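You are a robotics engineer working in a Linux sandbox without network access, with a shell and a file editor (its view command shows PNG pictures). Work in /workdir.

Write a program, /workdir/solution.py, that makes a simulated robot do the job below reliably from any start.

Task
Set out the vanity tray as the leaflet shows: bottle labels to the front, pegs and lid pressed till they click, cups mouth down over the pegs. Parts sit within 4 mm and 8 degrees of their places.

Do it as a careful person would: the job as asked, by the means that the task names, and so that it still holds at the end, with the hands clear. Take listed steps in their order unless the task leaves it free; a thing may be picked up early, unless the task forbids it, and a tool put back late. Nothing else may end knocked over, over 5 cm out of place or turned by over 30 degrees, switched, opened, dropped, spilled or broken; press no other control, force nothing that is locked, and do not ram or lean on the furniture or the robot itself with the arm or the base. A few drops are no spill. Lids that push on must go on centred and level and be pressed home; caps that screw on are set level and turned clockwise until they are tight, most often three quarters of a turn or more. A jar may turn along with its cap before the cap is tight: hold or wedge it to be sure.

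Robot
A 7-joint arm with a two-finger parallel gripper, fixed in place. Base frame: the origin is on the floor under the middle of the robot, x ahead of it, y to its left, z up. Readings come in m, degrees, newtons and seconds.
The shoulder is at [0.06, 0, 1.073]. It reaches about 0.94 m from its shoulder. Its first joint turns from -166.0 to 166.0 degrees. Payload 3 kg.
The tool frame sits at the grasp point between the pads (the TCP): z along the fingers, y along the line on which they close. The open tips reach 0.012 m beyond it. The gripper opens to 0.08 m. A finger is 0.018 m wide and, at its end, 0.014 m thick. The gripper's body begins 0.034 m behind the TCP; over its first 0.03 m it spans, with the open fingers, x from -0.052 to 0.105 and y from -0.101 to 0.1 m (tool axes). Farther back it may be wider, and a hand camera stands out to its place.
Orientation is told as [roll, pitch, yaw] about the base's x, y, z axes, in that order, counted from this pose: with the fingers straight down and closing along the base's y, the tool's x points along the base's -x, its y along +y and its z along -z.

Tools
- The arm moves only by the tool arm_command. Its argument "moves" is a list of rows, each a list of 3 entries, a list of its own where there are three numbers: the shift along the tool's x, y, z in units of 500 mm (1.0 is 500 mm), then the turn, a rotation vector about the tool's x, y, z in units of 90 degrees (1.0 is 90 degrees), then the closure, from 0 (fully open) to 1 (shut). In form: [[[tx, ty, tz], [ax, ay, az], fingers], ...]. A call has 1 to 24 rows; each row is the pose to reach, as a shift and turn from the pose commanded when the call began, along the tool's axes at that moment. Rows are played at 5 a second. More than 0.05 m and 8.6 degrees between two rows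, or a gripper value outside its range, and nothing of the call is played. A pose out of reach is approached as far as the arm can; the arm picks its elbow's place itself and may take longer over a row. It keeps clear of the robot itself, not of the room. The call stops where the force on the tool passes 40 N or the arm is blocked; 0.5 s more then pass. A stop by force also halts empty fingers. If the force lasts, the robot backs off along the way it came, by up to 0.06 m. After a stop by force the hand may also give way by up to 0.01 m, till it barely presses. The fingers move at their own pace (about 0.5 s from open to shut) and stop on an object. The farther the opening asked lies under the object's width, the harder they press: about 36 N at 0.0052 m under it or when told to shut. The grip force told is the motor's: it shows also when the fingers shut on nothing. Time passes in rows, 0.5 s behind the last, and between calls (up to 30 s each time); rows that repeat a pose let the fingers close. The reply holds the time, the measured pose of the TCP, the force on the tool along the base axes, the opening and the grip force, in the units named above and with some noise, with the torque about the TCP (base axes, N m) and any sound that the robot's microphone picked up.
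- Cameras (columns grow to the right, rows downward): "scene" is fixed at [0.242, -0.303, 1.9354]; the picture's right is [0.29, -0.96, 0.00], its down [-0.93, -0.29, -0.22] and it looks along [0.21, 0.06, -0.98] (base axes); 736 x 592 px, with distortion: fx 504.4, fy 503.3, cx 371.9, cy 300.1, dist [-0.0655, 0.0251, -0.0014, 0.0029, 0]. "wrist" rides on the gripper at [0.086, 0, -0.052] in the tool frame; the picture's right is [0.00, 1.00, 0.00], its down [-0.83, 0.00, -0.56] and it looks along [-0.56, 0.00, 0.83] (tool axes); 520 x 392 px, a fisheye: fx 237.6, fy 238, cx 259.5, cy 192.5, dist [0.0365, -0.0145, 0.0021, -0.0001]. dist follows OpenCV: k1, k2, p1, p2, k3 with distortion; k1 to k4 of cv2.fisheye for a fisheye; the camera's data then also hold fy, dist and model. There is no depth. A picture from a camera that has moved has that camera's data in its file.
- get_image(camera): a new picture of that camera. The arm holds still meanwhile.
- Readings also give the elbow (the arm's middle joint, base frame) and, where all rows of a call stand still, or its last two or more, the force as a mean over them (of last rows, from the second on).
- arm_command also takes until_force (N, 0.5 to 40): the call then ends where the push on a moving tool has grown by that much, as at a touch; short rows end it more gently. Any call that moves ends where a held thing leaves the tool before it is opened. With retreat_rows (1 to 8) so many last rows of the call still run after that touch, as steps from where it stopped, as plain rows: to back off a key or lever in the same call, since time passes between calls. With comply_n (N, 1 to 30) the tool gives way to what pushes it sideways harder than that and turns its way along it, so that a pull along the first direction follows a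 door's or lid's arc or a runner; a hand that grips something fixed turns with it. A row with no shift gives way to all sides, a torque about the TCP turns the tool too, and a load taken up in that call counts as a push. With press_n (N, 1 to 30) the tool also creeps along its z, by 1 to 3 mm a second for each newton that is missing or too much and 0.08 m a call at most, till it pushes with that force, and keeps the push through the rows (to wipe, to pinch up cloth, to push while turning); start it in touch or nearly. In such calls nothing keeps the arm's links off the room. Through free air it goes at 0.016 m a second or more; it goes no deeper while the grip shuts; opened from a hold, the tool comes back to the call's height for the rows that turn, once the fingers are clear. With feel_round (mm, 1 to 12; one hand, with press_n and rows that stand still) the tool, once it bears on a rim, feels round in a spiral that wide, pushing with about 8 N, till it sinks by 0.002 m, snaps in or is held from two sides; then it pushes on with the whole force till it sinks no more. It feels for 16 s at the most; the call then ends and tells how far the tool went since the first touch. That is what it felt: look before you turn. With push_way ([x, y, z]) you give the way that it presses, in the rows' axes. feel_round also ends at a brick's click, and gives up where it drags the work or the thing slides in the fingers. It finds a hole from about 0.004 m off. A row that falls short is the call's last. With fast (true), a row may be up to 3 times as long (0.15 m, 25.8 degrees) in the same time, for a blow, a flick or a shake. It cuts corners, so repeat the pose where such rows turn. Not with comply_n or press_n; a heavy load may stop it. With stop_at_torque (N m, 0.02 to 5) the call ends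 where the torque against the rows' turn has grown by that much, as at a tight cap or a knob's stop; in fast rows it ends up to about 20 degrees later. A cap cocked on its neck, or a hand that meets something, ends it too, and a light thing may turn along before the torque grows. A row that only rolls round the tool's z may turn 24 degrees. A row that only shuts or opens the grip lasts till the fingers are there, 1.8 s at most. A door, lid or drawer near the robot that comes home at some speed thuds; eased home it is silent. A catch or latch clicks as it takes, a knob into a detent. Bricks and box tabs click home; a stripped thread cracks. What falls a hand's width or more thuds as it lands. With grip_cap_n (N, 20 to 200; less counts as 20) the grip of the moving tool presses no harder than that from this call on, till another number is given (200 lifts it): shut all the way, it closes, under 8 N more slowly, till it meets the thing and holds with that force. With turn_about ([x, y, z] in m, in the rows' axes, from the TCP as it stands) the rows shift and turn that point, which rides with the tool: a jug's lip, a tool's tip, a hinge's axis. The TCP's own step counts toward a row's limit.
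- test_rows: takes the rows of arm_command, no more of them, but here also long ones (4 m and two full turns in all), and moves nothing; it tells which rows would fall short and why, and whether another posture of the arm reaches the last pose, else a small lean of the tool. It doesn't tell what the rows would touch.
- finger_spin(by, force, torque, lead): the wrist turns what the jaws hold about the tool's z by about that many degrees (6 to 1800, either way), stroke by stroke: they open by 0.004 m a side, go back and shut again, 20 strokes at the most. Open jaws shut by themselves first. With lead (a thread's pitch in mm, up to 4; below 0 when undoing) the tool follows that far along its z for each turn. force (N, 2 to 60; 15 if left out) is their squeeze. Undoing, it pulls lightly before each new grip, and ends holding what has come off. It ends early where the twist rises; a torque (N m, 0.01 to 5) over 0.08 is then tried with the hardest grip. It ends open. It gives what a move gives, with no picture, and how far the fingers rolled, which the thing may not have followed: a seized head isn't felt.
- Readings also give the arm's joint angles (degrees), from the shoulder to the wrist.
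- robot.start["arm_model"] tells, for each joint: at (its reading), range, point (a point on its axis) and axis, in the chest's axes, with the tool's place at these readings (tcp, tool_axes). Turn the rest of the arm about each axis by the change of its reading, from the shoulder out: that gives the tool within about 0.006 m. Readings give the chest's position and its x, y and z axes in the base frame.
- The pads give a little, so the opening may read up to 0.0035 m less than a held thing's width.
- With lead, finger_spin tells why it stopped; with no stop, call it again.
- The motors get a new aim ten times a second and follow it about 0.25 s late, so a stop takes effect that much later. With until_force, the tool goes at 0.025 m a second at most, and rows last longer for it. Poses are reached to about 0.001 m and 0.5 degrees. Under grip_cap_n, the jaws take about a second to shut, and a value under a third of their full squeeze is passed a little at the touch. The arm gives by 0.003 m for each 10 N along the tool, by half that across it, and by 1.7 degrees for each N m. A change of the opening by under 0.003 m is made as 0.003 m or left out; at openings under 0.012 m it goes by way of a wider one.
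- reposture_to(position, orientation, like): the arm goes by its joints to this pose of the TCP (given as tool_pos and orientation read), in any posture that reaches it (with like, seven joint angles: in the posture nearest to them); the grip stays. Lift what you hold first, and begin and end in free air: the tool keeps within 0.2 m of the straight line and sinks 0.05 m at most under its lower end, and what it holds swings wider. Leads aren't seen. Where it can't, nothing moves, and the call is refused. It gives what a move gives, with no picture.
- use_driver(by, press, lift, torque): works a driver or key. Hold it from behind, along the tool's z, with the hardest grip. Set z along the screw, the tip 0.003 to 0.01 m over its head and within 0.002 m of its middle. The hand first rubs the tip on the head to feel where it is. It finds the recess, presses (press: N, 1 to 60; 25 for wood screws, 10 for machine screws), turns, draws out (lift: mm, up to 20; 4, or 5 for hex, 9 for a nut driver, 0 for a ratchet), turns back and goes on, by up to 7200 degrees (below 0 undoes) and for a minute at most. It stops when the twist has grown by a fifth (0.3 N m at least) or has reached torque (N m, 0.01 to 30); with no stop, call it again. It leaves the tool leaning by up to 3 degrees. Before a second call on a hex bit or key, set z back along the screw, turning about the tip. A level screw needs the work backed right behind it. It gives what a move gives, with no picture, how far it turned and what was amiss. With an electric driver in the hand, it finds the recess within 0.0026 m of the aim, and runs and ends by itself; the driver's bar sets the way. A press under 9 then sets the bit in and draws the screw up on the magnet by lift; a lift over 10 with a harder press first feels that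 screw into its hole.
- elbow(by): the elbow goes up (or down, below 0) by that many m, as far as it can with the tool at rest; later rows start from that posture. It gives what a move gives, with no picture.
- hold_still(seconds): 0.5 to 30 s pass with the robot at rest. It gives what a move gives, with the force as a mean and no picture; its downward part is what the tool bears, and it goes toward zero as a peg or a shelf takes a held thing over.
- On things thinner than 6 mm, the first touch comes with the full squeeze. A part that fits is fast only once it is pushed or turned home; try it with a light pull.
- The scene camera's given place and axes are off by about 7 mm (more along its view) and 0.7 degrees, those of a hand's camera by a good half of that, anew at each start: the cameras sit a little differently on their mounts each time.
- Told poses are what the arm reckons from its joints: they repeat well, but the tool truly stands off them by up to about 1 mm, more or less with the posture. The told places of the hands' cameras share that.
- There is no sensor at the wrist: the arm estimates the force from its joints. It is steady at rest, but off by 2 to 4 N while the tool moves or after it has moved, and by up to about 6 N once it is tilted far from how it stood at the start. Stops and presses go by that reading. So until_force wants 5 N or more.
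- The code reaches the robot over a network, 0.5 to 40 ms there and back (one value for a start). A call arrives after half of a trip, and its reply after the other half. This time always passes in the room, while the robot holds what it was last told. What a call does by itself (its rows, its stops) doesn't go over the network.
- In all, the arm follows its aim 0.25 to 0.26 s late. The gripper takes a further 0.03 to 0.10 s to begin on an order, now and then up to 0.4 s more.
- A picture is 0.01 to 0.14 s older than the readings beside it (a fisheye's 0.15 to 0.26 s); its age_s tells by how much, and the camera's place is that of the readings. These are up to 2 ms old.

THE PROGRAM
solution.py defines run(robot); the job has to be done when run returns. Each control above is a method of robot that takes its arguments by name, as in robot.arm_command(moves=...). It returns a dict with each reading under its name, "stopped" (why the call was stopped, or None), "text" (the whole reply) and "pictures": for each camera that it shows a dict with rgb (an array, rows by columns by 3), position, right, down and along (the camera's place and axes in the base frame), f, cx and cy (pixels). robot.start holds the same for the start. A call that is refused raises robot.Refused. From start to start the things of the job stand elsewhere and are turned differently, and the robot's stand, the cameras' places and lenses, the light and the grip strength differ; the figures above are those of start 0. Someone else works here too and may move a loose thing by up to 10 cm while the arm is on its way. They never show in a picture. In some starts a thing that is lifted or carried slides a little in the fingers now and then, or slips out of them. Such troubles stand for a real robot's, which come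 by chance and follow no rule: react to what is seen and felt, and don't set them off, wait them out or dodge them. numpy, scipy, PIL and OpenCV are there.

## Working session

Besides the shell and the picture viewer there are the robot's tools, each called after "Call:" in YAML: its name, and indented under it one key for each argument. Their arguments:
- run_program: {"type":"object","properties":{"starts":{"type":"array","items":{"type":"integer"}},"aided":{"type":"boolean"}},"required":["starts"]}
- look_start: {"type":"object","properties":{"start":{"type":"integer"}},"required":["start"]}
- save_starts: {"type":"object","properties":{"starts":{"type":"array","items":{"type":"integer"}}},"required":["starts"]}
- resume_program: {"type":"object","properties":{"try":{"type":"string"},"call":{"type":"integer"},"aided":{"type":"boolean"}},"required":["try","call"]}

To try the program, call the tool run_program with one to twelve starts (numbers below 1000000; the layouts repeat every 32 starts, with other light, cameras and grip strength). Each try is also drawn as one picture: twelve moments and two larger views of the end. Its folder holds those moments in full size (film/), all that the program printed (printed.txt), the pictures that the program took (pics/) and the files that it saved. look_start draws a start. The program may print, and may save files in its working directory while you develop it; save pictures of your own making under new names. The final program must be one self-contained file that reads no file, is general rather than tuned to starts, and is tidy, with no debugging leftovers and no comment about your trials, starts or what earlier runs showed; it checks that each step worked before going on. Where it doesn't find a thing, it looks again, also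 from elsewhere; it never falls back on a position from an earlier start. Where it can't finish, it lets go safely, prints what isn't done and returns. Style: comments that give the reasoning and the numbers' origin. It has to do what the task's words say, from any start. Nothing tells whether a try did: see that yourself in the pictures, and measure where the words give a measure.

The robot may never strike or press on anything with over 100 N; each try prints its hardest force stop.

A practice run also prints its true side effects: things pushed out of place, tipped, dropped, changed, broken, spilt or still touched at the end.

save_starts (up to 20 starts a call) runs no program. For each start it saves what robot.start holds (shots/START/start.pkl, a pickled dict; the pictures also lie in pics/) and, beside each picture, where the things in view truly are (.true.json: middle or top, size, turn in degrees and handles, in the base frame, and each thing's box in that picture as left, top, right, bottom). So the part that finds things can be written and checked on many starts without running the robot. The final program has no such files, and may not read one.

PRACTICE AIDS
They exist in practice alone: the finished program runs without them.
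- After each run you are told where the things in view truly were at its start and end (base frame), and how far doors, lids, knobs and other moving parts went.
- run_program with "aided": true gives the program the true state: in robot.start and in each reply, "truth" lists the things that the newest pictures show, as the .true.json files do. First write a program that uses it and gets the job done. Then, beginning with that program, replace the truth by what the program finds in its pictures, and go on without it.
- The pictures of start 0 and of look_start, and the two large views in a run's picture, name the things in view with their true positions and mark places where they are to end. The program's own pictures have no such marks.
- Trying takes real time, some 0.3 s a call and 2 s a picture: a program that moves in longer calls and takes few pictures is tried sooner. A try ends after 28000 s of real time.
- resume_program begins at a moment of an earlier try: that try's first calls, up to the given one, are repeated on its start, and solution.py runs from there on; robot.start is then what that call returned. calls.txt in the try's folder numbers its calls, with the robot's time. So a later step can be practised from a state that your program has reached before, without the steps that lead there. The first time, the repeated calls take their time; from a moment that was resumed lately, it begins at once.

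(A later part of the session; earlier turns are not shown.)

View /workdir/tmp/o.png

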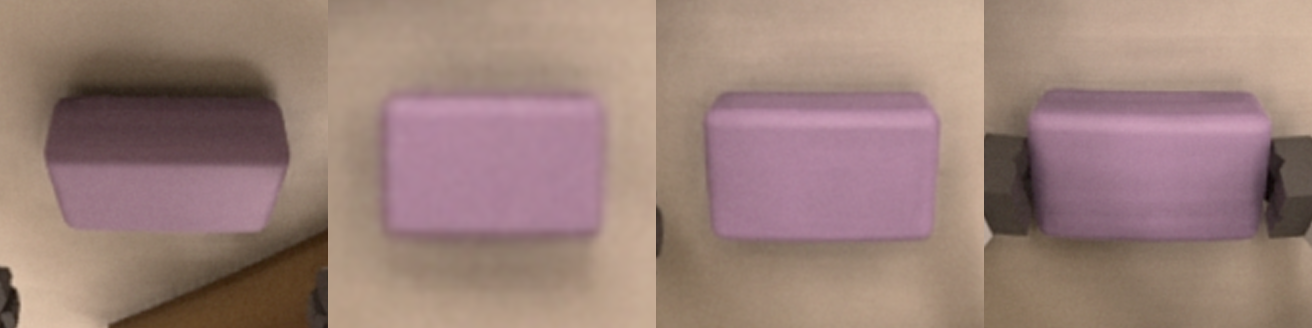

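```bash
cd /workdir && wc -l src/*.py && cat src/a_geom.py src/b_view.py
```

```text
   211 src/a_geom.py
   160 src/b_view.py
   235 src/c_parts.py
   317 src/d_find.py
   245 src/e_arm.py
   283 src/f_plan.py
   535 src/g_job.py
     4 src/z_run.py
  1990 total
from dataclasses import dataclass
from functools import cache, cached_property
from itertools import product

import cv2
import numpy as np
from scipy.ndimage import gaussian_filter1d, grey_closing
from scipy.spatial import ConvexHull, Delaunay
from scipy.spatial.transform import Rotation

MM = 1e-3
DEG = np.pi / 180
UP = np.array([0.0, 0.0, 1.0])


# ----------------------------------------------------------------------------------------------
# Poses, as 4 x 4 matrices
# ----------------------------------------------------------------------------------------------

def pose(position=(0, 0, 0), axes=None):
    T = np.eye(4)
    T[:3, 3] = position
    if axes is not None:
        T[:3, :3] = axes
    return T


def rotation(vector):
    return cv2.Rodrigues(np.asarray(vector, float))[0]


def upright(x, y, z, yaw=0.0):
    return pose((x, y, z), rotation((0, 0, yaw)))


def inverse(T):
    return np.linalg.inv(T)


def transform(T, points):
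    return np.asarray(points) @ T[:3, :3].T + T[:3, 3]


def shifted(T, shift):
    return pose(T[:3, 3] + shift, T[:3, :3])


def stepped(step):
    """The pose that a shift and a rotation vector (six numbers) lead to."""
    return pose(step[:3], rotation(step[3:6]))


def nudged(T, step):
    """T after a small shift and turn in the base's axes, about its own origin."""
    return pose(T[:3, 3] + step[:3], rotation(step[3:6]) @ T[:3, :3])


def between(A, B, share):
    """The pose so far along the straight way from A to B."""
    turn = Rotation.from_matrix(A[:3, :3].T @ B[:3, :3]).as_rotvec()
    return pose(A[:3, 3] + share * (B[:3, 3] - A[:3, 3]), A[:3, :3] @ rotation(share * turn))


def yaw_of(T):
    return np.arctan2(T[1, 0] - T[0, 1], T[0, 0] + T[1, 1])


def lean_of(T):
    return np.arccos(np.clip(T[2, 2], -1, 1))


def wrap(angle, period=2 * np.pi):
    return (angle + period / 2) % period - period / 2


def unit(vectors):
    return vectors / (np.linalg.norm(vectors, axis=-1, keepdims=True) + 1e-12)


def gap(A, B):
    """Distance and angle between two poses."""
    turn = Rotation.from_matrix(A[:3, :3].T @ B[:3, :3])
    return np.linalg.norm(A[:3, 3] - B[:3, 3]), turn.magnitude()


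# ----------------------------------------------------------------------------------------------
# Shapes: convex solids (what hides and what collides) and edges (what a picture shows)
# ----------------------------------------------------------------------------------------------

def circle(radius, z, x=0.0, y=0.0, sides=32):
    angle = np.arange(sides) * 2 * np.pi / sides
    return np.stack([x + radius * np.cos(angle), y + radius * np.sin(angle), np.full(sides, z)], 1)


def rectangle(length, width, z, x=0.0, y=0.0):
    signs = np.array([[-1, -1, 0], [1, -1, 0], [1, 1, 0], [-1, 1, 0]])
    return signs * [length / 2, width / 2, 0] + [x, y, z]


class Shape:
    """A thing's form. It is built in millimetres and kept in metres, with z up from its foot."""

    def __init__(self):
        self.solids = []                # (corners, face planes) of each convex piece
        self.points = np.zeros((0, 3))  # samples on its fixed edges ...
        self.tangents = np.zeros((0, 3))
        self.hollow = np.zeros(0, bool)  # ... and whether they rim a hollow, which looks darker
        self.cones = []                 # round walls, whose outline depends on the viewpoint

    def solid(self, *rings):
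        corners = np.vstack(rings) * MM
        planes = np.unique(ConvexHull(corners).equations.round(6), axis=0)
        self.solids.append((corners, planes))
        return self

    def _edge(self, points, tangents, hollow):
        self.points = np.vstack([self.points, points * MM])
        self.tangents = np.vstack([self.tangents, unit(tangents)])
        self.hollow = np.append(self.hollow, np.full(len(points), hollow))
        return self

    def line(self, a, b, hollow=False, spare=2.5, spacing=3.0):
        """A straight edge. Its ends are spared, since corners are rounded and blurred."""
        a, b = np.array(a, float), np.array(b, float)
        length = np.linalg.norm(b - a)
        if length <= 2 * spare:
            return self
        along = np.linspace(spare, length - spare, int(np.clip(length / spacing, 2, 30)))
        return self._edge(a + np.outer(along / length, b - a), np.tile(b - a, (len(along), 1)), hollow)

    def outline(self, corners, **style):
        for a, b in zip(corners, np.roll(corners, -1, 0)):
            self.line(a, b, **style)
        return self

    def ring(self, radius, z, x=0.0, y=0.0, hollow=False):
        points = circle(radius, z, x, y, int(np.clip(2.2 * radius, 16, 56)))
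        return self._edge(points, np.cross(UP, points - [x, y, z]), hollow)

    def box(self, length, width, height, foot=0.0, spare=2.5):
        low, high = rectangle(length, width, foot), rectangle(length, width, height)
        for a, b in zip(low, high):
            self.line(a, b, spare=spare)
        return self.solid(low, high).outline(low, spare=spare).outline(high, spare=spare)

    def lathe(self, profile, rings=()):
        """A turned body through the given (radius, height) pairs; rings are its visible creases."""
        for (r0, z0), (r1, z1) in zip(profile, profile[1:]):
            if z1 > z0:
                self.solid(circle(r0, z0, sides=20), circle(r1, z1, sides=20))
                if z1 - z0 > 6:
                    self.cones.append(np.array([r0, z0, r1, z1]) * MM)
        for radius, z in rings:
            self.ring(radius, z)
        return self

    def edges(self, eye):
        """Edge samples (points, tangents, hollow) as seen from eye, all in the shape's own frame."""
        points, tangents = [self.points], [self.tangents]
        bearing, reach = np.arctan2(eye[1], eye[0]), np.hypot(eye[0], eye[1])
        for r0, z0, r1, z1 in self.cones:
            # Sight lines graze a cone where cos(angle) = its radius at eye level / the eye's reach.
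            level = r0 + (r1 - r0) * (eye[2] - z0) / (z1 - z0)
            if abs(level) < 0.95 * reach:
                share = np.linspace(0.08, 0.92, int(np.clip((z1 - z0) / (3 * MM), 3, 24)))[:, None]
                for angle in bearing + np.arccos(level / reach) * np.array([-1, 1]):
                    out = np.array([np.cos(angle), np.sin(angle), 0])
                    a, b = r0 * out + z0 * UP, r1 * out + z1 * UP
                    points.append(a + share * (b - a))
                    tangents.append(np.tile(unit(b - a), (len(share), 1)))
        points = np.vstack(points)
        return points, np.vstack(tangents), np.pad(self.hollow, (0, len(points) - len(self.hollow)))

    def entry(self, starts, ends, grow):
        """The share of each segment at which it enters the shape, grown by so much (else inf)."""
        starts = np.broadcast_to(starts, ends.shape)
        span = ends - starts
        way = unit(span)
        first = np.full(len(ends), np.inf)
        for corners, planes in self.solids:
            middle = corners.mean(0)
            size = np.linalg.norm(corners - middle, axis=1).max() + abs(grow)
            to_middle = middle - starts
            passing = (to_middle ** 2).sum(1) - (to_middle * way).sum(1) ** 2
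            near = np.flatnonzero(passing < size ** 2)
            if len(near):
                rate = span[near] @ planes[:, :3].T
                room = grow - planes[:, 3] - starts[near] @ planes[:, :3].T
                cut = room / np.where(rate == 0, 1e-12, rate)
                enter = np.maximum(np.where(rate < 0, cut, 0).max(1), 0)
                leave = np.minimum(np.where(rate >= 0, cut, 1).min(1), 1)
                first[near] = np.minimum(first[near], np.where(enter < leave, enter, np.inf))
        return first

    def hides(self, eye, points, grow):
        return np.isfinite(self.entry(eye, points, grow))

    def corners(self):
        return np.vstack([corners for corners, _ in self.solids])

    @cache
    def skin(self, spacing):
        """Points all over the surface, about so far apart."""
        points = []
        for corners, _ in self.solids:
            for a, b, c in corners[ConvexHull(corners).simplices]:
                n = int(max(np.linalg.norm([a - b, b - c, c - a], axis=1)) / spacing) + 1
                i, j = np.array([(i, j) for i in range(n + 1) for j in range(n + 1 - i)]).T / n
                points.append(a + np.outer(i, b - a) + np.outer(j, c - a))
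        points = np.vstack([self.corners()] + points)
        return points[np.unique(np.round(points / spacing), axis=0, return_index=True)[1]]


# ----------------------------------------------------------------------------------------------
# Pictures, and fitting shapes to their edges
# ----------------------------------------------------------------------------------------------

class View:
    """One picture of the hand's camera, with the poses that the tool and the camera had."""

    def __init__(self, picture, tool, mount, opening):
        self.rgb = picture["rgb"].astype(np.float32)
        self.smooth = cv2.GaussianBlur(self.rgb, (0, 0), 0.6)
        self.tool, self.camera = tool, tool @ mount
        self.own = [(PALM, tool), (finger_shape(opening), tool)]    # what of the hand is in the way
        self.focal = np.array([picture["f"], picture.get("fy", picture["f"])])
        self.centre = np.array([picture["cx"], picture["cy"]])
        self.lens = picture["dist"]
        # The brightest fifth of any picture of the work is the white counter.
        some = self.smooth[::4, ::4].reshape(-1, 3)
        self.white = np.median(some[some.sum(1) >= np.percentile(some.sum(1), 80)], 0)

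    @property
    def eye(self):
        return self.camera[:3, 3]

    def pixels(self, local):
        """Pixels of points given in the camera's frame, and whether they are in the picture."""
        x, y, z = local[..., 0], local[..., 1], local[..., 2]
        off_axis = np.sqrt(x * x + y * y) + 1e-9
        angle = np.arctan2(off_axis, z)
        k, a2 = self.lens, angle * angle
        scale = angle * (1 + a2 * (k[0] + a2 * (k[1] + a2 * (k[2] + a2 * k[3])))) / off_axis
        u, v = x * scale * self.focal[0] + self.centre[0], y * scale * self.focal[1] + self.centre[1]
        rows, columns = self.rgb.shape[:2]
        # The fisheye's picture is a disc that goes black a little beyond 59 degrees.
        inside = (u > 3) & (v > 3) & (u < columns - 4) & (v < rows - 4) & (angle < 59 * DEG)
        return np.stack([u, v], -1), inside

    def project(self, points):
        return self.pixels(transform(inverse(self.camera), points))

    def sample(self, pixels, image=None, method=cv2.INTER_LINEAR):
        image = self.smooth if image is None else image
        if pixels.size == 0:
            return np.zeros(pixels.shape[:-1] + image.shape[2:], np.float32)
        grid = pixels.reshape(len(pixels), -1, 2).astype(np.float32)
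        values = cv2.remap(image, grid, None, method, borderMode=cv2.BORDER_REPLICATE)
        return values.reshape(pixels.shape[:-1] + image.shape[2:])

    def tint(self, rgb):
        """Redness, blueness and log(brightness), all against the counter: free of cast and light."""
        level = (np.maximum(rgb, 0) + 6) / (self.white + 6)     # 6 damps the grain in the dark
        top = level.max(-1, keepdims=True)
        return np.concatenate([(level[..., ::2] - level[..., 1:2]) / top, np.log(top)], -1)

    def clear(self, points, others=()):
        """Which points are in the picture with neither the robot nor the other things before them."""
        seen = self.project(points)[1]
        for shape, T, grow in [(s, T, 2 * MM) for s, T in self.own] + [(s, T, MM) for s, T in others]:
            back, index = inverse(T), np.flatnonzero(seen)
            seen[index] = ~shape.hides(transform(back, self.eye), transform(back, points[index]), grow)
        return seen

    def visible_edges(self, shape, T, others=()):
        """The shape's edge samples that show: own points, pixels, normals in the picture, hollow."""
        eye = transform(inverse(T), self.eye)
        points, tangents, hollow = shape.edges(eye)
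        keep = ~shape.hides(eye, points, -0.4 * MM)
        keep[keep] = self.clear(transform(T, points[keep]), others)
        points, tangents, hollow = points[keep], tangents[keep], hollow[keep]
        pixels = self.project(transform(T, points))[0]
        along = unit(self.project(transform(T, points + 0.5 * MM * tangents))[0] - pixels)
        # Rims run anticlockwise seen from above, so this normal points out of the hollow.
        return points, pixels, along[:, ::-1] * [-1, 1], hollow

    def steps(self, pixels, normals, hollow, reach):
        """Seeks a step in colour within reach of each pixel, along its normal: (offset, strength).

        Strength runs from 0 (no more than grain) to 1 (a clear edge)."""
        across = np.arange(-reach - 1, reach + 1.01, 0.5)
        along = normals[:, ::-1] * [1, -1]
        grid = (pixels[:, None, None] + across[:, None, None] * normals[:, None, None]
                + np.array([-1.5, 0, 1.5])[:, None] * along[:, None, None])
        profile = self.sample(grid, method=cv2.INTER_CUBIC).mean(2)
        slope = profile[:, 2:] - profile[:, :-2]
        size = np.where(hollow[:, None], slope.mean(2), np.sqrt((slope ** 2).mean(2)))
        before, middle, after = size[:, :-2], size[:, 1:-1], size[:, 2:]
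        places = across[2:-2]
        merit = np.sqrt(np.maximum(middle, 0)) * np.exp(-0.5 * (places / reach) ** 2)
        merit *= (middle >= before) & (middle > after)
        best = (np.arange(len(pixels)), merit.argmax(1))
        bend = np.minimum(before[best] - 2 * middle[best] + after[best], -1e-6)
        offset = places[best[1]] + np.clip(0.25 * (before[best] - after[best]) / bend, -0.25, 0.25)
        # The grain makes slopes of up to about 1.5 grey levels a pixel.
        strength = np.clip((middle[best] - 1.5) / 4, 0, 1) * (merit[best] > 0)
        return offset, strength

    def confirms(self, shape, T, others=()):
        """How many of the shape's edge samples lie on edges in the picture."""
        _, pixels, normals, hollow = self.visible_edges(shape, T, others)
        offset, strength = self.steps(pixels, normals, hollow, 2)
        return strength[np.abs(offset) < 1].sum()


@dataclass
class Fit:
    step: np.ndarray      # the numbers that were sought
    spread: np.ndarray    # their standard deviations
    support: float        # the share of the visible edges that the pictures confirm
    count: int            # the number of visible edge samples


def fit_edges(shape, placing, sigma, reaches, others=()):
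    """Finds the numbers that lay the shape's edges on those in the pictures.

    placing(numbers) gives a (view, camera pose, shape pose) for each picture; sigma tells how far
    each number may be from zero; reaches are the search widths in pixels, one for each round."""
    sigma = np.array(sigma, float)
    free = np.flatnonzero(sigma > 0)
    step = np.zeros(len(sigma))
    for reach in reaches:
        matches, strengths = [], []
        for view, camera, T in placing(step):
            # Seen from a camera that has moved, the shape is as if it had moved the other way.
            points, pixels, normals, hollow = view.visible_edges(
                shape, view.camera @ inverse(camera) @ T, others)
            offset, strength = view.steps(pixels, normals, hollow, reach)
            matches.append((points, normals, (pixels * normals).sum(1) + offset))
            strengths.append(strength)
        strength = np.concatenate(strengths)

        def misses(numbers):
            return np.concatenate([
                (view.pixels(transform(inverse(camera) @ T, points))[0] * normals).sum(1) - found
                for (view, camera, T), (points, normals, found) in zip(placing(numbers), matches)])

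        miss = misses(step)
        probes = np.diag(0.01 * sigma)[free]
        jacobian = np.stack([(misses(step + probe) - miss) / 0.01 for probe in probes], 1)
        change = np.zeros(len(free))
        for width in np.geomspace(0.6 * reach, max(0.2 * reach, 0.45), 6):
            weight = strength / (1 + ((miss + jacobian @ change) / width) ** 2) ** 2
            # Neighbouring samples err alike, so each counts as if it were 1 pixel uncertain.
            normal = jacobian.T @ (jacobian * weight[:, None]) + np.eye(len(free))
            change = -np.linalg.solve(normal, jacobian.T @ (weight * miss) + step[free] / sigma[free])
        step[free] += change * sigma[free]
    spread = np.zeros(len(sigma))
    spread[free] = np.sqrt(np.diag(np.linalg.inv(normal))) * sigma[free]
    agree = strength * (np.abs(miss + jacobian @ change) < 0.8)
    return Fit(step, spread, agree.sum() / max(len(agree), 1), len(agree))


def fit_pose(shape, T, views, sigma, reaches, others=()):
    """Refines the pose of a shape at rest; sigma is for shifts and turns in the base's axes."""
    def placing(step):
        moved = nudged(T, step)
        return [(view, view.camera, moved) for view in views]

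    fit = fit_edges(shape, placing, sigma, reaches, others)
    return nudged(T, fit.step), fit
```

```bash
cd /workdir && cat src/c_parts.py
```

```text
# ----------------------------------------------------------------------------------------------
# The set. Sizes (mm) and colours were measured on the parts; fronts are towards their own -y.
# ----------------------------------------------------------------------------------------------

COUNTER = 0.74          # the counter's nominal height; the calibration measures it anew
TRAY_TOP, TRAY_FLOOR = 20, 10
CADDY_TOP, CELL_FLOOR = 62, 5
DISH_TOP, DISH_FLOOR = 22, 14
PEG_X = (93.8, 174.4)
BOTTLE_X = (-84.1, -39.1, 5.9, 50.9)
BACK_ROW, FRONT_ROW, SLOT = 40.1, -49.7, (144.1, -54.6)
# The caddy's cells: x, y, length, width.
CELLS = {"yellow carton": (-23.2, -13.4, 42.5, 19), "pink carton": (23.2, -13.4, 42.5, 19),
         "teal kit": (-31.3, 12.6, 28.4, 19.6), "comb": (0, 12.6, 28.4, 15.7),
         "orange kit": (31.3, 12.6, 28.4, 19.6)}


def tray_shape():
    shape = Shape().solid(rectangle(440, 180, 0), rectangle(440, 180, TRAY_TOP))
    shape.outline(rectangle(438, 179, TRAY_TOP - 0.7), spare=12, spacing=12)
    rounds = [(30, -174, BACK_ROW), (25, 22.9, BACK_ROW)] + [(38.6, x, BACK_ROW) for x in PEG_X]
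    for radius, x, y in rounds + [(15, x, FRONT_ROW) for x in BOTTLE_X]:
        shape.ring(radius, TRAY_TOP, x, y, hollow=True)
    for length, width, x, y in [(102.2, 60.2, -74, BACK_ROW), (84.2, 58.2, -164, FRONT_ROW),
                                (62, 4.7, *SLOT)]:
        shape.outline(rectangle(length, width, TRAY_TOP, x, y), hollow=True, spacing=4)
    return shape


def caddy_shape():
    foot, top = rectangle(99.6, 57.6, 0), rectangle(99.6, 57.6, CADDY_TOP)
    shape = Shape().solid(foot, top).outline(foot, spare=5).outline(top, spare=5)
    for x, y, length, width in CELLS.values():
        shape.outline(rectangle(length, width, CADDY_TOP, x, y), hollow=True)
    return shape


def rack_shape():
    shape = Shape().box(309, 49, 35, spare=5)
    for x in (-45, 12):                             # two cells that stay empty
        shape.outline(rectangle(41.5, 17.5, 35, x), hollow=True)
    return shape


def on_leaflet(*places):
    """Points of the sheet, which leans back by 30 degrees, from their x and their way up it."""
    return np.array([(x, up * np.cos(60 * DEG), 6.6 + up * np.sin(60 * DEG)) for x, up in places])


def leaflet_shape():
    face = on_leaflet((-210, 0), (210, 0), (210, 300), (-210, 300))
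    return Shape().solid(face, rectangle(420, 170, 0, y=83)).outline(face, spacing=12)


def dispenser_shape():
    shape = Shape().lathe([(28.8, 0), (28.8, 115), (25, 127), (16, 138), (16, 152.5), (4, 152.5),
                           (4, 179), (11.7, 179), (11.7, 189.5)],
                          [(28.8, 1), (16, 152.5), (11.7, 179), (11.7, 189.5)])
    shape.solid(rectangle(7.6, 27, 184, y=-23.5), rectangle(1, 27, 187.5, y=-23.5))     # the spout
    for x in (-3.8, 3.8):
        shape.line((x, -11, 184), (x, -37, 184), spacing=1.5)
    return shape


def sign_shape():
    shape = Shape().box(60, 3, 80)
    for x in (-30, 30):     # seen edge on, as it is in the hand, only its ends tell where it is
        for z in (0, 80):
            shape.line((x, -1.5, z), (x, 1.5, z), spare=0.9, spacing=0.7)
    return shape


def dish_shape():
    shape = Shape().solid(rectangle(82, 56, 0), rectangle(82, 56, DISH_FLOOR))
    for length, width, x, y in [(9, 56, -36.5, 0), (9, 56, 36.5, 0), (82, 9, 0, -23.5), (82, 9, 0, 23.5)]:
        shape.solid(rectangle(length, width, DISH_FLOOR, x, y), rectangle(length, width, DISH_TOP, x, y))
    for length, width, z in [(82, 56, 0), (81.5, 55.5, 21.5), (65, 39, 21)]:
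        shape.outline(rectangle(length, width, z), spare=6)
    return shape


@dataclass
class Hold:
    """A way to take a part from above. At yaw 0 the fingers close along its y, the camera at -x."""
    width: float            # of the part between the pads
    tips: float             # how low the finger tips go on it
    yaws: tuple = tuple(range(0, 360, 15))
    x: float = 0
    slack: float = 0        # how far the hand may also be off that place, along the pads
    spare: float = 6        # between each open pad and the part
    cost: float = 0
    final: bool = True      # fit for seating the part, not only for setting it aside
    tilts: tuple = (0, 8, -8, 16, -16, 24, -24, 32, -32, 40, -40, 48, -48, 56, -56)


ACROSS, LENGTHWISE = (0, 180), (90, 270)


@dataclass(eq=False)
class Kind:
    """What all parts of one sort share."""
    shape: Shape
    period: float           # the turn (degrees) after which its form is the same; 0 if it is round
    core: list              # inner points at which its colour shows from above
    holds: list = ()
    stands: bool = True     # whether it can be set aside on the bare counter
    squeeze: float = 200    # the most that the fingers may press it with (N); 200 is no limit
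    dent: float = 0         # if even 20 N would crush it: how far the fingers may press it in
    alike: tuple = (0,)     # the turns (degrees) after which it looks nearly the same from afar


def along_x(z, *places):
    return [(x, 0, z) for x in places]


def round_z(radius, z):
    return circle(radius, z, sides=4).tolist()


def turned(profile, rings):
    return Shape().lathe(profile, rings)


TRAY = Kind(tray_shape(), 360, [])
LEAFLET = Kind(leaflet_shape(), 360,        # its colour is that of its darkest pictures
               on_leaflet((100, 36), (145, 36), (190, 36), (-15, 29), (55, 20), (-160, 136)))
RACK = Kind(rack_shape(), 360, along_x(34, -148, -74, -16, 148))
BLOCK = Kind(Shape().box(99.5, 39.5, 20), 180, along_x(20, -42, 0, 42))
PEG = Kind(turned([(4.8, 0), (4.8, 6), (7.8, 6), (7.8, 58.6), (5, 61.8)],
                  [(7.6, 6.2), (7.8, 58.6), (5, 61.8)]), 0,
           along_x(52, -3, 3) + along_x(36, -3, 3), [Hold(16, 42, slack=6)], stands=False)
CUP = Kind(turned([(36, 0), (36, 4), (34.3, 4), (26.3, 85.3)], [(26.3, 85.3), (33.6, 12.5)]), 0,
           round_z(14, 84), [Hold(59, 52, slack=5)], dent=4)
JAR = Kind(turned([(24, 0), (24, 55)], [(24, 0), (23.9, 55)]), 0, round_z(22, 54),
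           [Hold(48, 37, slack=6), Hold(48, 44, cost=0.5)])
LID = Kind(turned([(16.8, 0), (17, 9), (23.5, 9), (23.5, 12.6), (7.9, 12.6), (7.9, 26.2), (5.9, 28.2)],
                  [(16.8, 0.2), (23.5, 9.1), (23.4, 12.9), (7.9, 26.2), (5.9, 28.2)]), 0,
           round_z(15, 11), [Hold(16, 14.8)])
CADDY = Kind(caddy_shape(), 360, along_x(CADDY_TOP - 1, -47, -15, 15, 47),
             [Hold(58, 44, ACROSS, slack=20), Hold(58, 52, ACROSS, slack=20, cost=1),
              Hold(58, 44, ACROSS, slack=42, cost=2, final=False)], alike=(0, 180))
CARTON = Kind(Shape().box(39.8, 16, 100, foot=1.5), 180, along_x(100, -12, 0, 12),
              [Hold(16, 80, ACROSS, slack=12), Hold(40, 80, LENGTHWISE, cost=1),
               Hold(16, 90, ACROSS, slack=18, cost=2, final=False), Hold(40, 90, LENGTHWISE, slack=6, cost=2, final=False)], squeeze=20)
KIT = Kind(Shape().box(26, 17, 190, foot=1.5), 180, along_x(190, -6, 6), [Hold(17, 168, ACROSS)], squeeze=20)
COMB = Kind(Shape().box(26, 13, 150, foot=1.5), 180, along_x(120, -6, 6), [Hold(13, 131, ACROSS)], squeeze=20)
DISPENSER = Kind(dispenser_shape(), 360, round_z(8, 152) + round_z(5, 188),
                 [Hold(23.4, 174, LENGTHWISE), Hold(23.4, 174, (70, 110, 250, 290), cost=0.5)],
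                 alike=tuple(range(0, 360, 4)))
DISH = Kind(dish_shape(), 180, along_x(22, -37, -15, 15, 37),
            [Hold(9, 17, LENGTHWISE, x, slack=7, tilts=(0, 8, -8, 16, -16)) for x in (-36.5, 36.5)] + [Hold(56, 8, ACROSS, slack=22)])
SOAP = Kind(Shape().box(52.3, 30.5, 19.5, foot=1.2, spare=5), 180, along_x(20, -16, 0, 16),
            [Hold(54, 9.5, LENGTHWISE, slack=7), Hold(34, 9.5, ACROSS, slack=15)])
# A bottle is seated with the camera before its label, so that the label's way can be measured.
BOTTLE = Kind(turned([(14, 0), (14, 63), (10.4, 67), (10.4, 83.5)], [(13.9, 1.5), (10, 83.5)]), 0, round_z(3, 82),
              [Hold(20, 68, (90,), spare=4), Hold(20, 68, (75, 105), spare=4, cost=0.5),
               Hold(20, 68, (60, 120), spare=4, cost=2), Hold(20, 68, final=False)])
SIGN = Kind(sign_shape(), 180, along_x(74, -18, 0, 18), [Hold(3, 62, ACROSS)], stands=False)


@dataclass(eq=False)
class Thing:
    name: str
    kind: Kind
    colour: tuple = None    # as View.tint gives it
    home: tuple = None      # a part that comes in a holder: the holder's name, and x and z in it
    seat: tuple = None      # what it goes into: that thing's name, and x, y and z of its foot there
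    depth: float = 10       # how far its foot goes under the rim of its seat
    turns: tuple = (0,)     # the ways (degrees) that it may face in its seat
    clicks: bool = False
    covers: str = None      # what must be in place under it
    pose: np.ndarray = None
    host: "Thing" = None    # what it stands in now
    seated: bool = False
    failed: tuple = ()      # the grips that led to trouble
    label: np.ndarray = 0   # a bottle: the misfit of each turn of its label, from all pictures so far


@dataclass
class Place:
    """Where a part can stand: in the frame of the thing that holds it, or else on the counter."""
    local: np.ndarray
    host: Thing = None
    depth: float = 0        # how far (m) its foot goes under the host's rim

    @property
    def pose(self):
        return self.local if self.host is None else self.host.pose @ self.local

    def snug(self, kind):
        """Whether a part of this kind has so little play here that it may land on the rim."""
        return self.host is not None and kind not in (CUP, SOAP)


WHITE = (0, -0.02, 0)


def make_things():
    """The furniture, and then the parts in the leaflet's order."""
    any_way, either = tuple(range(0, 360, 15)), (0, 180)

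    def on_tray(x, y, z=TRAY_FLOOR):
        return "tray", x, y, z

    def in_caddy(name, kind, colour, home=None):
        return Thing(name, kind, colour, home and ("rack", home, 5),
                     ("caddy", *CELLS[name][:2], CELL_FLOOR), CADDY_TOP - CELL_FLOOR, either)

    sides = list(zip(("left", "right"), (-25, 25), PEG_X))
    bottles = [("shampoo", (0.35, -0.33, -0.1)), ("conditioner", WHITE),
               ("shower gel", (-0.36, -0.32, -0.4)), ("body lotion", (-0.21, 0.32, -0.2))]
    return {thing.name: thing for thing in [
        Thing("tray", TRAY), Thing("leaflet", LEAFLET, (0.03, -0.06, -0.9)),
        Thing("rack", RACK, (0.2, -0.24, -0.3)), Thing("peg block", BLOCK, (0.19, -0.2, -0.42)),
        *[Thing(f"{side} peg", PEG, (0.2, -0.5, -0.45), ("peg block", home, 14),
                on_tray(x, BACK_ROW, 4), 6, any_way, clicks=True) for side, home, x in sides],
        *[Thing(f"{side} cup", CUP, WHITE, seat=on_tray(x, BACK_ROW), turns=any_way, covers=f"{side} peg")
          for side, _, x in sides],
        Thing("jar", JAR, (-0.1, -0.06, -0.6), seat=on_tray(22.9, BACK_ROW), turns=any_way),
        Thing("lid", LID, (0.2, -0.21, -0.36), None, ("jar", 0, 0, 47.5), 7.5, any_way, clicks=True),
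        Thing("caddy", CADDY, (0.01, -0.01, -1.5), seat=on_tray(-74, BACK_ROW)),
        in_caddy("yellow carton", CARTON, (0.08, -0.56, -0.15)),
        in_caddy("pink carton", CARTON, (0.25, 0.05, -0.12)),
        # With both kits beside it, in the rack or in the caddy, the hand can't get down to the comb.
        in_caddy("orange kit", KIT, (0.37, -0.3, -0.12), home=51),
        in_caddy("comb", COMB, (-0.05, -0.04, -0.7), home=85),
        in_caddy("teal kit", KIT, (-0.5, 0.12, -0.3), home=125),
        Thing("dispenser", DISPENSER, (0.03, -0.07, -1.8), seat=on_tray(-174, BACK_ROW)),
        Thing("dish", DISH, WHITE, seat=on_tray(-164, FRONT_ROW), turns=either),
        Thing("soap", SOAP, (0.12, 0.26, -0.2), None, ("dish", 0, 0, DISH_FLOOR), DISH_TOP - DISH_FLOOR, either),
        *[Thing(name, BOTTLE, colour, seat=on_tray(x, FRONT_ROW))
          for (name, colour), x in zip(bottles, BOTTLE_X)],
        Thing("sign", SIGN, (0.04, -0.07, -0.2), ("rack", -112, 5), on_tray(*SLOT))]}
```

```bash
cd /workdir && cat src/d_find.py
```

```text
# ----------------------------------------------------------------------------------------------
# Finding things
# ----------------------------------------------------------------------------------------------

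GONE, FOUND, SURE = 0.12, 0.2, 0.28


def note(*words):
    print(*words)


def likeness(tints, colour):
    """From 0 to 1. Shade and gloss change brightness a lot, and strong colours more than pale ones."""
    spread = 0.075 + 0.1 * np.hypot(*colour[:2])
    return np.exp(-0.5 * (((tints - np.float32(colour)) / np.float32([spread, spread, 0.55])) ** 2).sum(-1))


def colour_match(thing, T, views, others=()):
    """How well the pictures show the thing's colour, were it at T."""
    core = transform(T, np.reshape(thing.kind.core, (-1, 3)) * MM)
    match = [likeness(view.tint(view.sample(view.project(core[view.clear(core, others)])[0])), thing.colour)
             for view in views] if len(core) else [[1.0]]
    match = np.concatenate(match)
    return match.mean() if len(match) else 0.0


class Search:
    """Seeks upright things on a patch of the counter.

    The pictures are laid on level planes. On the plane at the height of a thing's top, that top
    shows in its true form and in the same place in all of them, while everything else blurs."""

    def __init__(self, views, frame, size, cell, others=()):
        self.views, self.frame, self.cell, self.others = views, frame, cell, list(others)
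        x, y = (np.arange(-side / 2, side / 2, cell) for side in size)
        self.grid = np.stack(np.meshgrid(x, y, 0.0), -1)[:, :, 0].astype(np.float32)
        self.planes = {}

    def plane(self, height):
        """At this height (mm): the edges, as doubled directions, and the tints."""
        if height not in self.planes:
            points = transform(self.frame, self.grid + height * MM * UP)
            total = np.full(points.shape[:2], 0.3, np.float32)
            edges, tints = np.zeros(total.shape, np.complex64), np.zeros(points.shape, np.float32)
            for view in self.views:
                sparse = points[1::3, 1::3]
                clear = view.clear(sparse.reshape(-1, 3), self.others).reshape(sparse.shape[:2])
                if not clear.any():
                    continue
                distance = np.linalg.norm(sparse - view.eye, axis=2)
                # A picture counts by the pixels that it spends on the place.
                weight = clear * (view.eye[2] - sparse[..., 2]).clip(0) / distance ** 3
                weight = cv2.resize(weight.astype(np.float32), points.shape[1::-1])
                blur = 0.35 * self.cell * view.focal[0] / max(distance[clear].min(), 0.1)
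                image = cv2.GaussianBlur(view.rgb, (0, 0), max(blur, 0.6))
                laid = view.sample(view.project(points)[0], image)
                slope = (cv2.Sobel(laid, -1, 1, 0) + 1j * cv2.Sobel(laid, -1, 0, 1)) / 8
                doubled = (slope ** 2).mean(2)
                edges += weight * doubled / (np.abs(doubled) + 5.0)     # 5: the grain's level
                tints += weight[..., None] * view.tint(laid)
                total += weight
            self.planes[height] = edges / total, tints / total[..., None]
        return self.planes[height]

    def candidates(self, thing, count, foot=0, turn=None):
        """The likeliest poses of the thing, best first: foot so high (mm), turned by up to turn."""
        kind, shape = thing.kind, thing.kind.shape
        crown = np.flatnonzero(~shape.hides(0.4 * UP, shape.points, -0.4 * MM)
                               & (np.abs(shape.tangents[:, 2]) < 0.1))
        crown = crown[::len(crown) // 90 + 1]
        points, tangents = shape.points[crown], shape.tangents[crown]
        core = np.reshape(kind.core, (-1, 3)) * MM
        size = np.linalg.norm(points[:, :2], axis=1).max()
        turn = turn or kind.period * DEG / 2
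        yaws = np.arange(-turn, turn, 1.5 * self.cell / size) if turn else [0.0]
        pad = int(size / self.cell) + 3
        rows, columns = self.grid.shape[:2]

        def padded(image):
            return np.pad(cv2.GaussianBlur(image.astype(np.float32), (0, 0), 0.7), pad)

        def window(image, point):
            column, row = np.rint(point[:2] / self.cell).astype(int) + pad
            return image[row:row + rows, column:column + columns]

        def levels(samples):
            return [3 * round((z / MM + foot) / 3) for z in samples[:, 2]]

        edge_levels, core_levels = levels(points), levels(core)
        edges = {z: (padded(self.plane(z)[0].real), padded(self.plane(z)[0].imag))
                 for z in set(edge_levels)}
        colours = {z: padded(likeness(self.plane(z)[1], thing.colour) ** 0.5) for z in set(core_levels)}
        best, best_yaw = np.full((rows, columns), -1.0, np.float32), np.zeros((rows, columns))
        for yaw in yaws:
            axes = rotation(yaw * UP).T
            score = np.zeros((rows, columns), np.float32)
            for point, (x, y, _), z in zip(points @ axes, tangents @ axes, edge_levels):
                for image, factor in zip(edges[z], (y * y - x * x, -2 * x * y)):
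                    cv2.scaleAdd(window(image, point), factor / len(points), score, score)
            if len(core):
                score *= sum(window(colours[z], point)
                             for point, z in zip(core @ axes, core_levels)) / len(core)
            best_yaw[score > best] = yaw
            best = np.maximum(best, score)
        peaks = np.argwhere((best == cv2.dilate(best, np.ones((7, 7), np.uint8))) & (best > 0.01))
        peaks = sorted(map(tuple, peaks), key=lambda at: -best[at])[:count]
        return [self.frame @ upright(*self.grid[at][:2], foot * MM, best_yaw[at]) for at in peaks]


ROUND_ABOUT = np.arange(0, 360, 2) * DEG


def label_misfit(bottle, T, view, others=(), fine=False):
    """For each turn of the label from the -y of T: how badly that would explain the picture.

    The wall is unrolled and compared with pale paper that reaches 62 degrees to either side. Its
    lines of centred print are finer marks, and the only ones on the white bottle."""
    normals = np.stack([np.sin(ROUND_ABOUT), -np.cos(ROUND_ABOUT), 0 * ROUND_ABOUT], 1)
    heights = np.arange(21.0, 57.0, 0.5)
    wall = transform(T, (13.9 * normals[:, None] + heights[:, None] * UP) * MM)
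    sight = view.eye - wall[:, len(heights) // 2]
    facing = (unit(sight) * (normals @ T[:3, :3].T)).sum(1)
    clear = view.clear(wall[:, 4::8].reshape(-1, 3), others).reshape(len(wall), -1).all(1)
    # A column counts by the square of the pixels that a degree of it takes up.
    weight = clear * (facing > (0.4 if fine else 0.25)) * (0.1 * facing / np.linalg.norm(sight, axis=1)) ** 2
    tints = view.tint(view.sample(view.project(wall)[0]))

    def compare(seen, half_width):
        apart = np.abs(wrap(ROUND_ABOUT[:, None] - ROUND_ABOUT)) / DEG
        return (np.clip((half_width - apart) / 6 + 0.5, 0, 1) - seen.clip(0, 1)) ** 2 @ weight

    if bottle.colour != WHITE and not fine:
        own = np.array(bottle.colour[:2])
        return 3 * compare(1.6 - 2 * np.median(tints[..., :2], 1) @ own / (own @ own), 62)
    # Print is darker than the blank paper over and under it, whatever the shading.
    ink = cv2.morphologyEx(cv2.GaussianBlur(tints[..., 2], (0, 0), 1.5), cv2.MORPH_BLACKHAT, np.ones((1, 19)))
    misfit = 0
    # The middle line is the name, which only on the white bottle is as wide as given here.
    for height, half_width in [(50, 35), (27.5, 24)] + [(37.5, 47)] * (not fine):
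        line = grey_closing(ink[:, np.abs(heights - height) < 2.6].max(1), 5, mode="wrap")
        misfit = misfit + compare((line - 0.02) / 0.06, half_width)
    return misfit


def caught(kind, place):
    """The poses in which a part can come to rest at its place without being properly in."""
    if kind is SIGN:        # it tips till it lies against the side of its slot
        return [place.pose @ stepped([0, np.sign(lean) * 0.85 * MM, 0, lean * DEG, 0, 0]) for lean in (-10, 10)]
    half = kind.shape.corners()[:, :2].max(0)
    if half.min() < 15 * MM or not 0 < place.depth < 12 * MM:
        return []           # a slim part would fall either in or over
    poses = []
    for way in np.array([(1, 0, 0), (-1, 0, 0), (0, 1, 0), (0, -1, 0)]):    # the side that is up on the rim
        reach = half @ np.abs(way[:2])
        tipped = pose(-reach * way, rotation(np.cross(way, UP) * np.arcsin(place.depth / (2 * reach))))
        poses.append(place.pose @ tipped @ pose((reach + 2.5 * MM) * way))
    return poses


def least(misfit):
    """The index of the best turn. Where several fit alike, as on a side not yet seen, the middle one."""
    return (gaussian_filter1d(misfit, 1, mode="wrap") + 0.02 * gaussian_filter1d(misfit, 20, mode="wrap")).argmin()


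def face_label(bottle, views, others=()):
    """Adds these pictures to what is known of the label, and turns the bottle's pose to match."""
    misfit = bottle.label + sum(label_misfit(bottle, bottle.pose, view, others) for view in views)
    bottle.label = np.roll(misfit, -least(misfit))
    bottle.pose = bottle.pose @ upright(0, 0, 0, ROUND_ABOUT[least(misfit)])


class World:
    """What is known of where things are."""

    def __init__(self):
        self.things = make_things()
        self.tray = self.things["tray"]
        self.counter = COUNTER
        self.extent = None      # the part of the counter on which things were found
        self.carried = None

    def standing(self, *but):
        return [thing for thing in self.things.values()
                if thing.pose is not None and thing is not self.carried and thing not in but]

    def obstacles(self, *but):
        return [(thing.kind.shape, thing.pose) for thing in self.standing(*but)]

    def terrain(self, *but):
        return Terrain(self.obstacles(*but), self.counter)

    def put(self, thing, T):
        """Sets a thing's pose, and with it those of all that stands in it."""
        for other in self.things.values():
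            if other.host is thing and other.pose is not None and thing.pose is not None:
                self.put(other, T @ inverse(thing.pose) @ other.pose)
        thing.pose = T

    def seats(self, thing):
        host, *place = thing.seat
        return [Place(upright(*np.array(place) * MM, turn * DEG), self.things[host], thing.depth * MM)
                for turn in thing.turns]

    def in_seat(self, thing):
        """Whether the thing is where it belongs, by somewhat less than the task allows."""
        middle = thing.kind.shape.corners().mean(0)
        return any(np.linalg.norm(transform(thing.pose, middle) - transform(seat.pose, middle)) < 3.8 * MM
                   and (lean_of(thing.pose) if len(thing.turns) > 2 else gap(thing.pose, seat.pose)[1]) < 7 * DEG
                   for seat in self.seats(thing))

    def refine(self, thing, T, views, doubt=3 * MM):
        """Fits a resting thing that is within about doubt of T: its pose and a rating from 0 to 1."""
        kind, others = thing.kind, self.obstacles(thing)
        corners = transform(T, kind.shape.corners())
        middle = (corners.min(0) + corners.max(0)) / 2
        views = sorted((view for view in views if view.project(corners)[1].any()),
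                       key=lambda view: np.linalg.norm(view.eye - middle))[:7]
        if not views:
            return T, 0.0
        reach = np.clip(1.5 * doubt * views[0].focal[0] / np.linalg.norm(views[0].eye - middle), 3, 14)
        size = np.linalg.norm(corners[:, :2] - middle[:2], axis=1).max()
        turn = doubt / size if kind.period or lean_of(T) > 10 * DEG else 0
        if kind is SIGN and lean_of(T) < 20 * DEG:
            turn = 0.2 * DEG    # its slot tells its turn better than its own edges do
        # The slim things that come in holders have play there, and may lean.
        lean = 1.5 * DEG if thing.home or lean_of(T) > 2 * DEG else 0
        T, fit = fit_pose(kind.shape, T, views, [doubt, doubt, 0.5 * MM, lean, lean, turn],
                          np.rint(np.geomspace(reach, 2, 4)), others)
        return T, fit.support * colour_match(thing, T, views, others) * min(fit.count / 30, 1)

    def realign(self, host, views):
        """Measures anew, from close by, what a part is about to be set into."""
        start, doubt = host.pose, 1.5 * MM
        if host.seated:     # what it holds may hide it, but it has little play in its pocket
            self.realign(host.host, views)
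            start, doubt = min((seat.pose for seat in self.seats(host)), key=lambda T: gap(T, host.pose)[1]), 0.7 * MM
        T, rating = self.refine(host, start, views, doubt)
        note(f"  host {rating:.2f}", host.name, 1000 * (T[:3, 3] - start[:3, 3]))
        self.put(host, T)

    def vacant(self, thing, T):
        """Whether no other thing is known to be where this one would be."""
        inner = transform(T, thing.kind.shape.corners().mean(0)[None])
        kin = [other for other in self.things.values() if thing in (other, other.host)]
        return not any(shape.hides(transform(inverse(at), inner + MM), transform(inverse(at), inner), 0)[0]
                       for shape, at in self.obstacles(*kin))

    def best(self, thing, guesses, views, doubt=3 * MM):
        rated = [self.refine(thing, T, views, doubt) for T in guesses]
        return max(rated, key=lambda pair: pair[1], default=(None, 0.0))

    def missing(self, things, view):
        """Those of these things whose places the picture shows well, but not them."""
        gone = []
        for thing in things:
            others = self.obstacles(thing)
            core = transform(thing.pose, np.reshape(thing.kind.core, (-1, 3)) * MM)
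            if (len(core) and np.linalg.norm(core.mean(0) - view.eye) < 0.33 and view.clear(core, others).mean() > 0.7
                    and len(view.visible_edges(thing.kind.shape, thing.pose, others)[0]) >= 30):
                rating = self.refine(thing, thing.pose, [view])[1]
                if rating < 0.25: note(f"   review {thing.name} {rating:.2f} at {np.linalg.norm(core.mean(0) - view.eye):.2f}", _n())
                if rating < GONE:
                    gone.append(thing)
        return gone

    def relocate(self, thing, views):
        """Seeks a thing within 13 cm of where it was; tells whether it was found."""
        size = np.linalg.norm(thing.kind.shape.corners()[:, :2], axis=1).max()
        doubt = max(3 * MM, size / 40)
        T, rating = self.refine(thing, thing.pose, views, doubt)
        note(f"   relocate {thing.name} there {rating:.2f}")
        if rating < (FOUND if thing.host else 2 * SURE):
            search = Search(views, upright(*thing.pose[:2, 3], self.counter), (0.28 + 2 * size,) * 2,
                            np.clip(size / 25, 2 * MM, 5 * MM), self.obstacles(thing))
            guesses = [T for T in search.candidates(thing, 8) if self.vacant(thing, T)] if thing.kind.stands else []
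            T, rating = self.best(thing, [thing.pose] + guesses, views, doubt)
            note(f"   relocate {thing.name} {rating:.2f}", (T[:3, 3] - thing.pose[:3, 3]) * 1000)
            if rating < SURE:
                return False
        # Of the turns that look alike, the nearest: what stands in the thing has not changed sides.
        turn = yaw_of(T) - yaw_of(thing.pose)
        T = T @ upright(0, 0, 0, (wrap(turn, thing.kind.period * DEG) if thing.kind.period else 0) - turn)
        if gap(T, thing.pose)[0] > 4 * MM:
            thing.host, thing.seated, thing.label = None, False, 0
        self.put(thing, T)
        if thing.kind is BOTTLE and not thing.seated:
            face_label(thing, views, self.obstacles(thing))
        return True

    def take_stock(self, views):
        """Finds all things that have no pose yet."""
        def settle(thing, guesses, doubt=3 * MM):
            T, rating = self.best(thing, guesses, views, doubt)
            if rating < 0.3: note("found", thing.name, round(rating, 2))
            if rating > FOUND:
                thing.pose = T

        leaflet = self.things["leaflet"]
        if leaflet.pose is None:    # it stands behind the tray, facing the front
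            search = Search(views, self.tray.pose @ pose((0.1, 0.25, 0)), (1.0, 0.4), 5 * MM, self.obstacles())
            settle(leaflet, search.candidates(leaflet, 3, turn=35 * DEG), 8 * MM)
        # White things show faintly on the white counter, so they are sought once the rest is masked.
        for white in (False, True):
            search = Search(views, self.tray.pose @ pose((0, 0.03, 0)), (1.36, 0.66), 2.5 * MM, self.obstacles())
            for thing in self.things.values():
                if thing.pose is None and thing is not leaflet and (thing.colour == WHITE) == white:
                    if thing.home and self.things[thing.home[0]].pose is not None:
                        holder, x, z = thing.home
                        settle(thing, [self.things[holder].pose @ pose((x * MM, 0, z * MM))], (0.2 if thing.kind is SIGN else 2) * MM)
                        thing.host = None if thing.pose is None else self.things[holder]
                    if thing.pose is None:
                        guesses = search.candidates(thing, 10 if white else 4) if thing.kind.stands else []
                        settle(thing, [T for T in guesses if self.vacant(thing, T)])
                    if thing.kind is BOTTLE and thing.pose is not None:
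                        face_label(thing, views, self.obstacles(thing))
```

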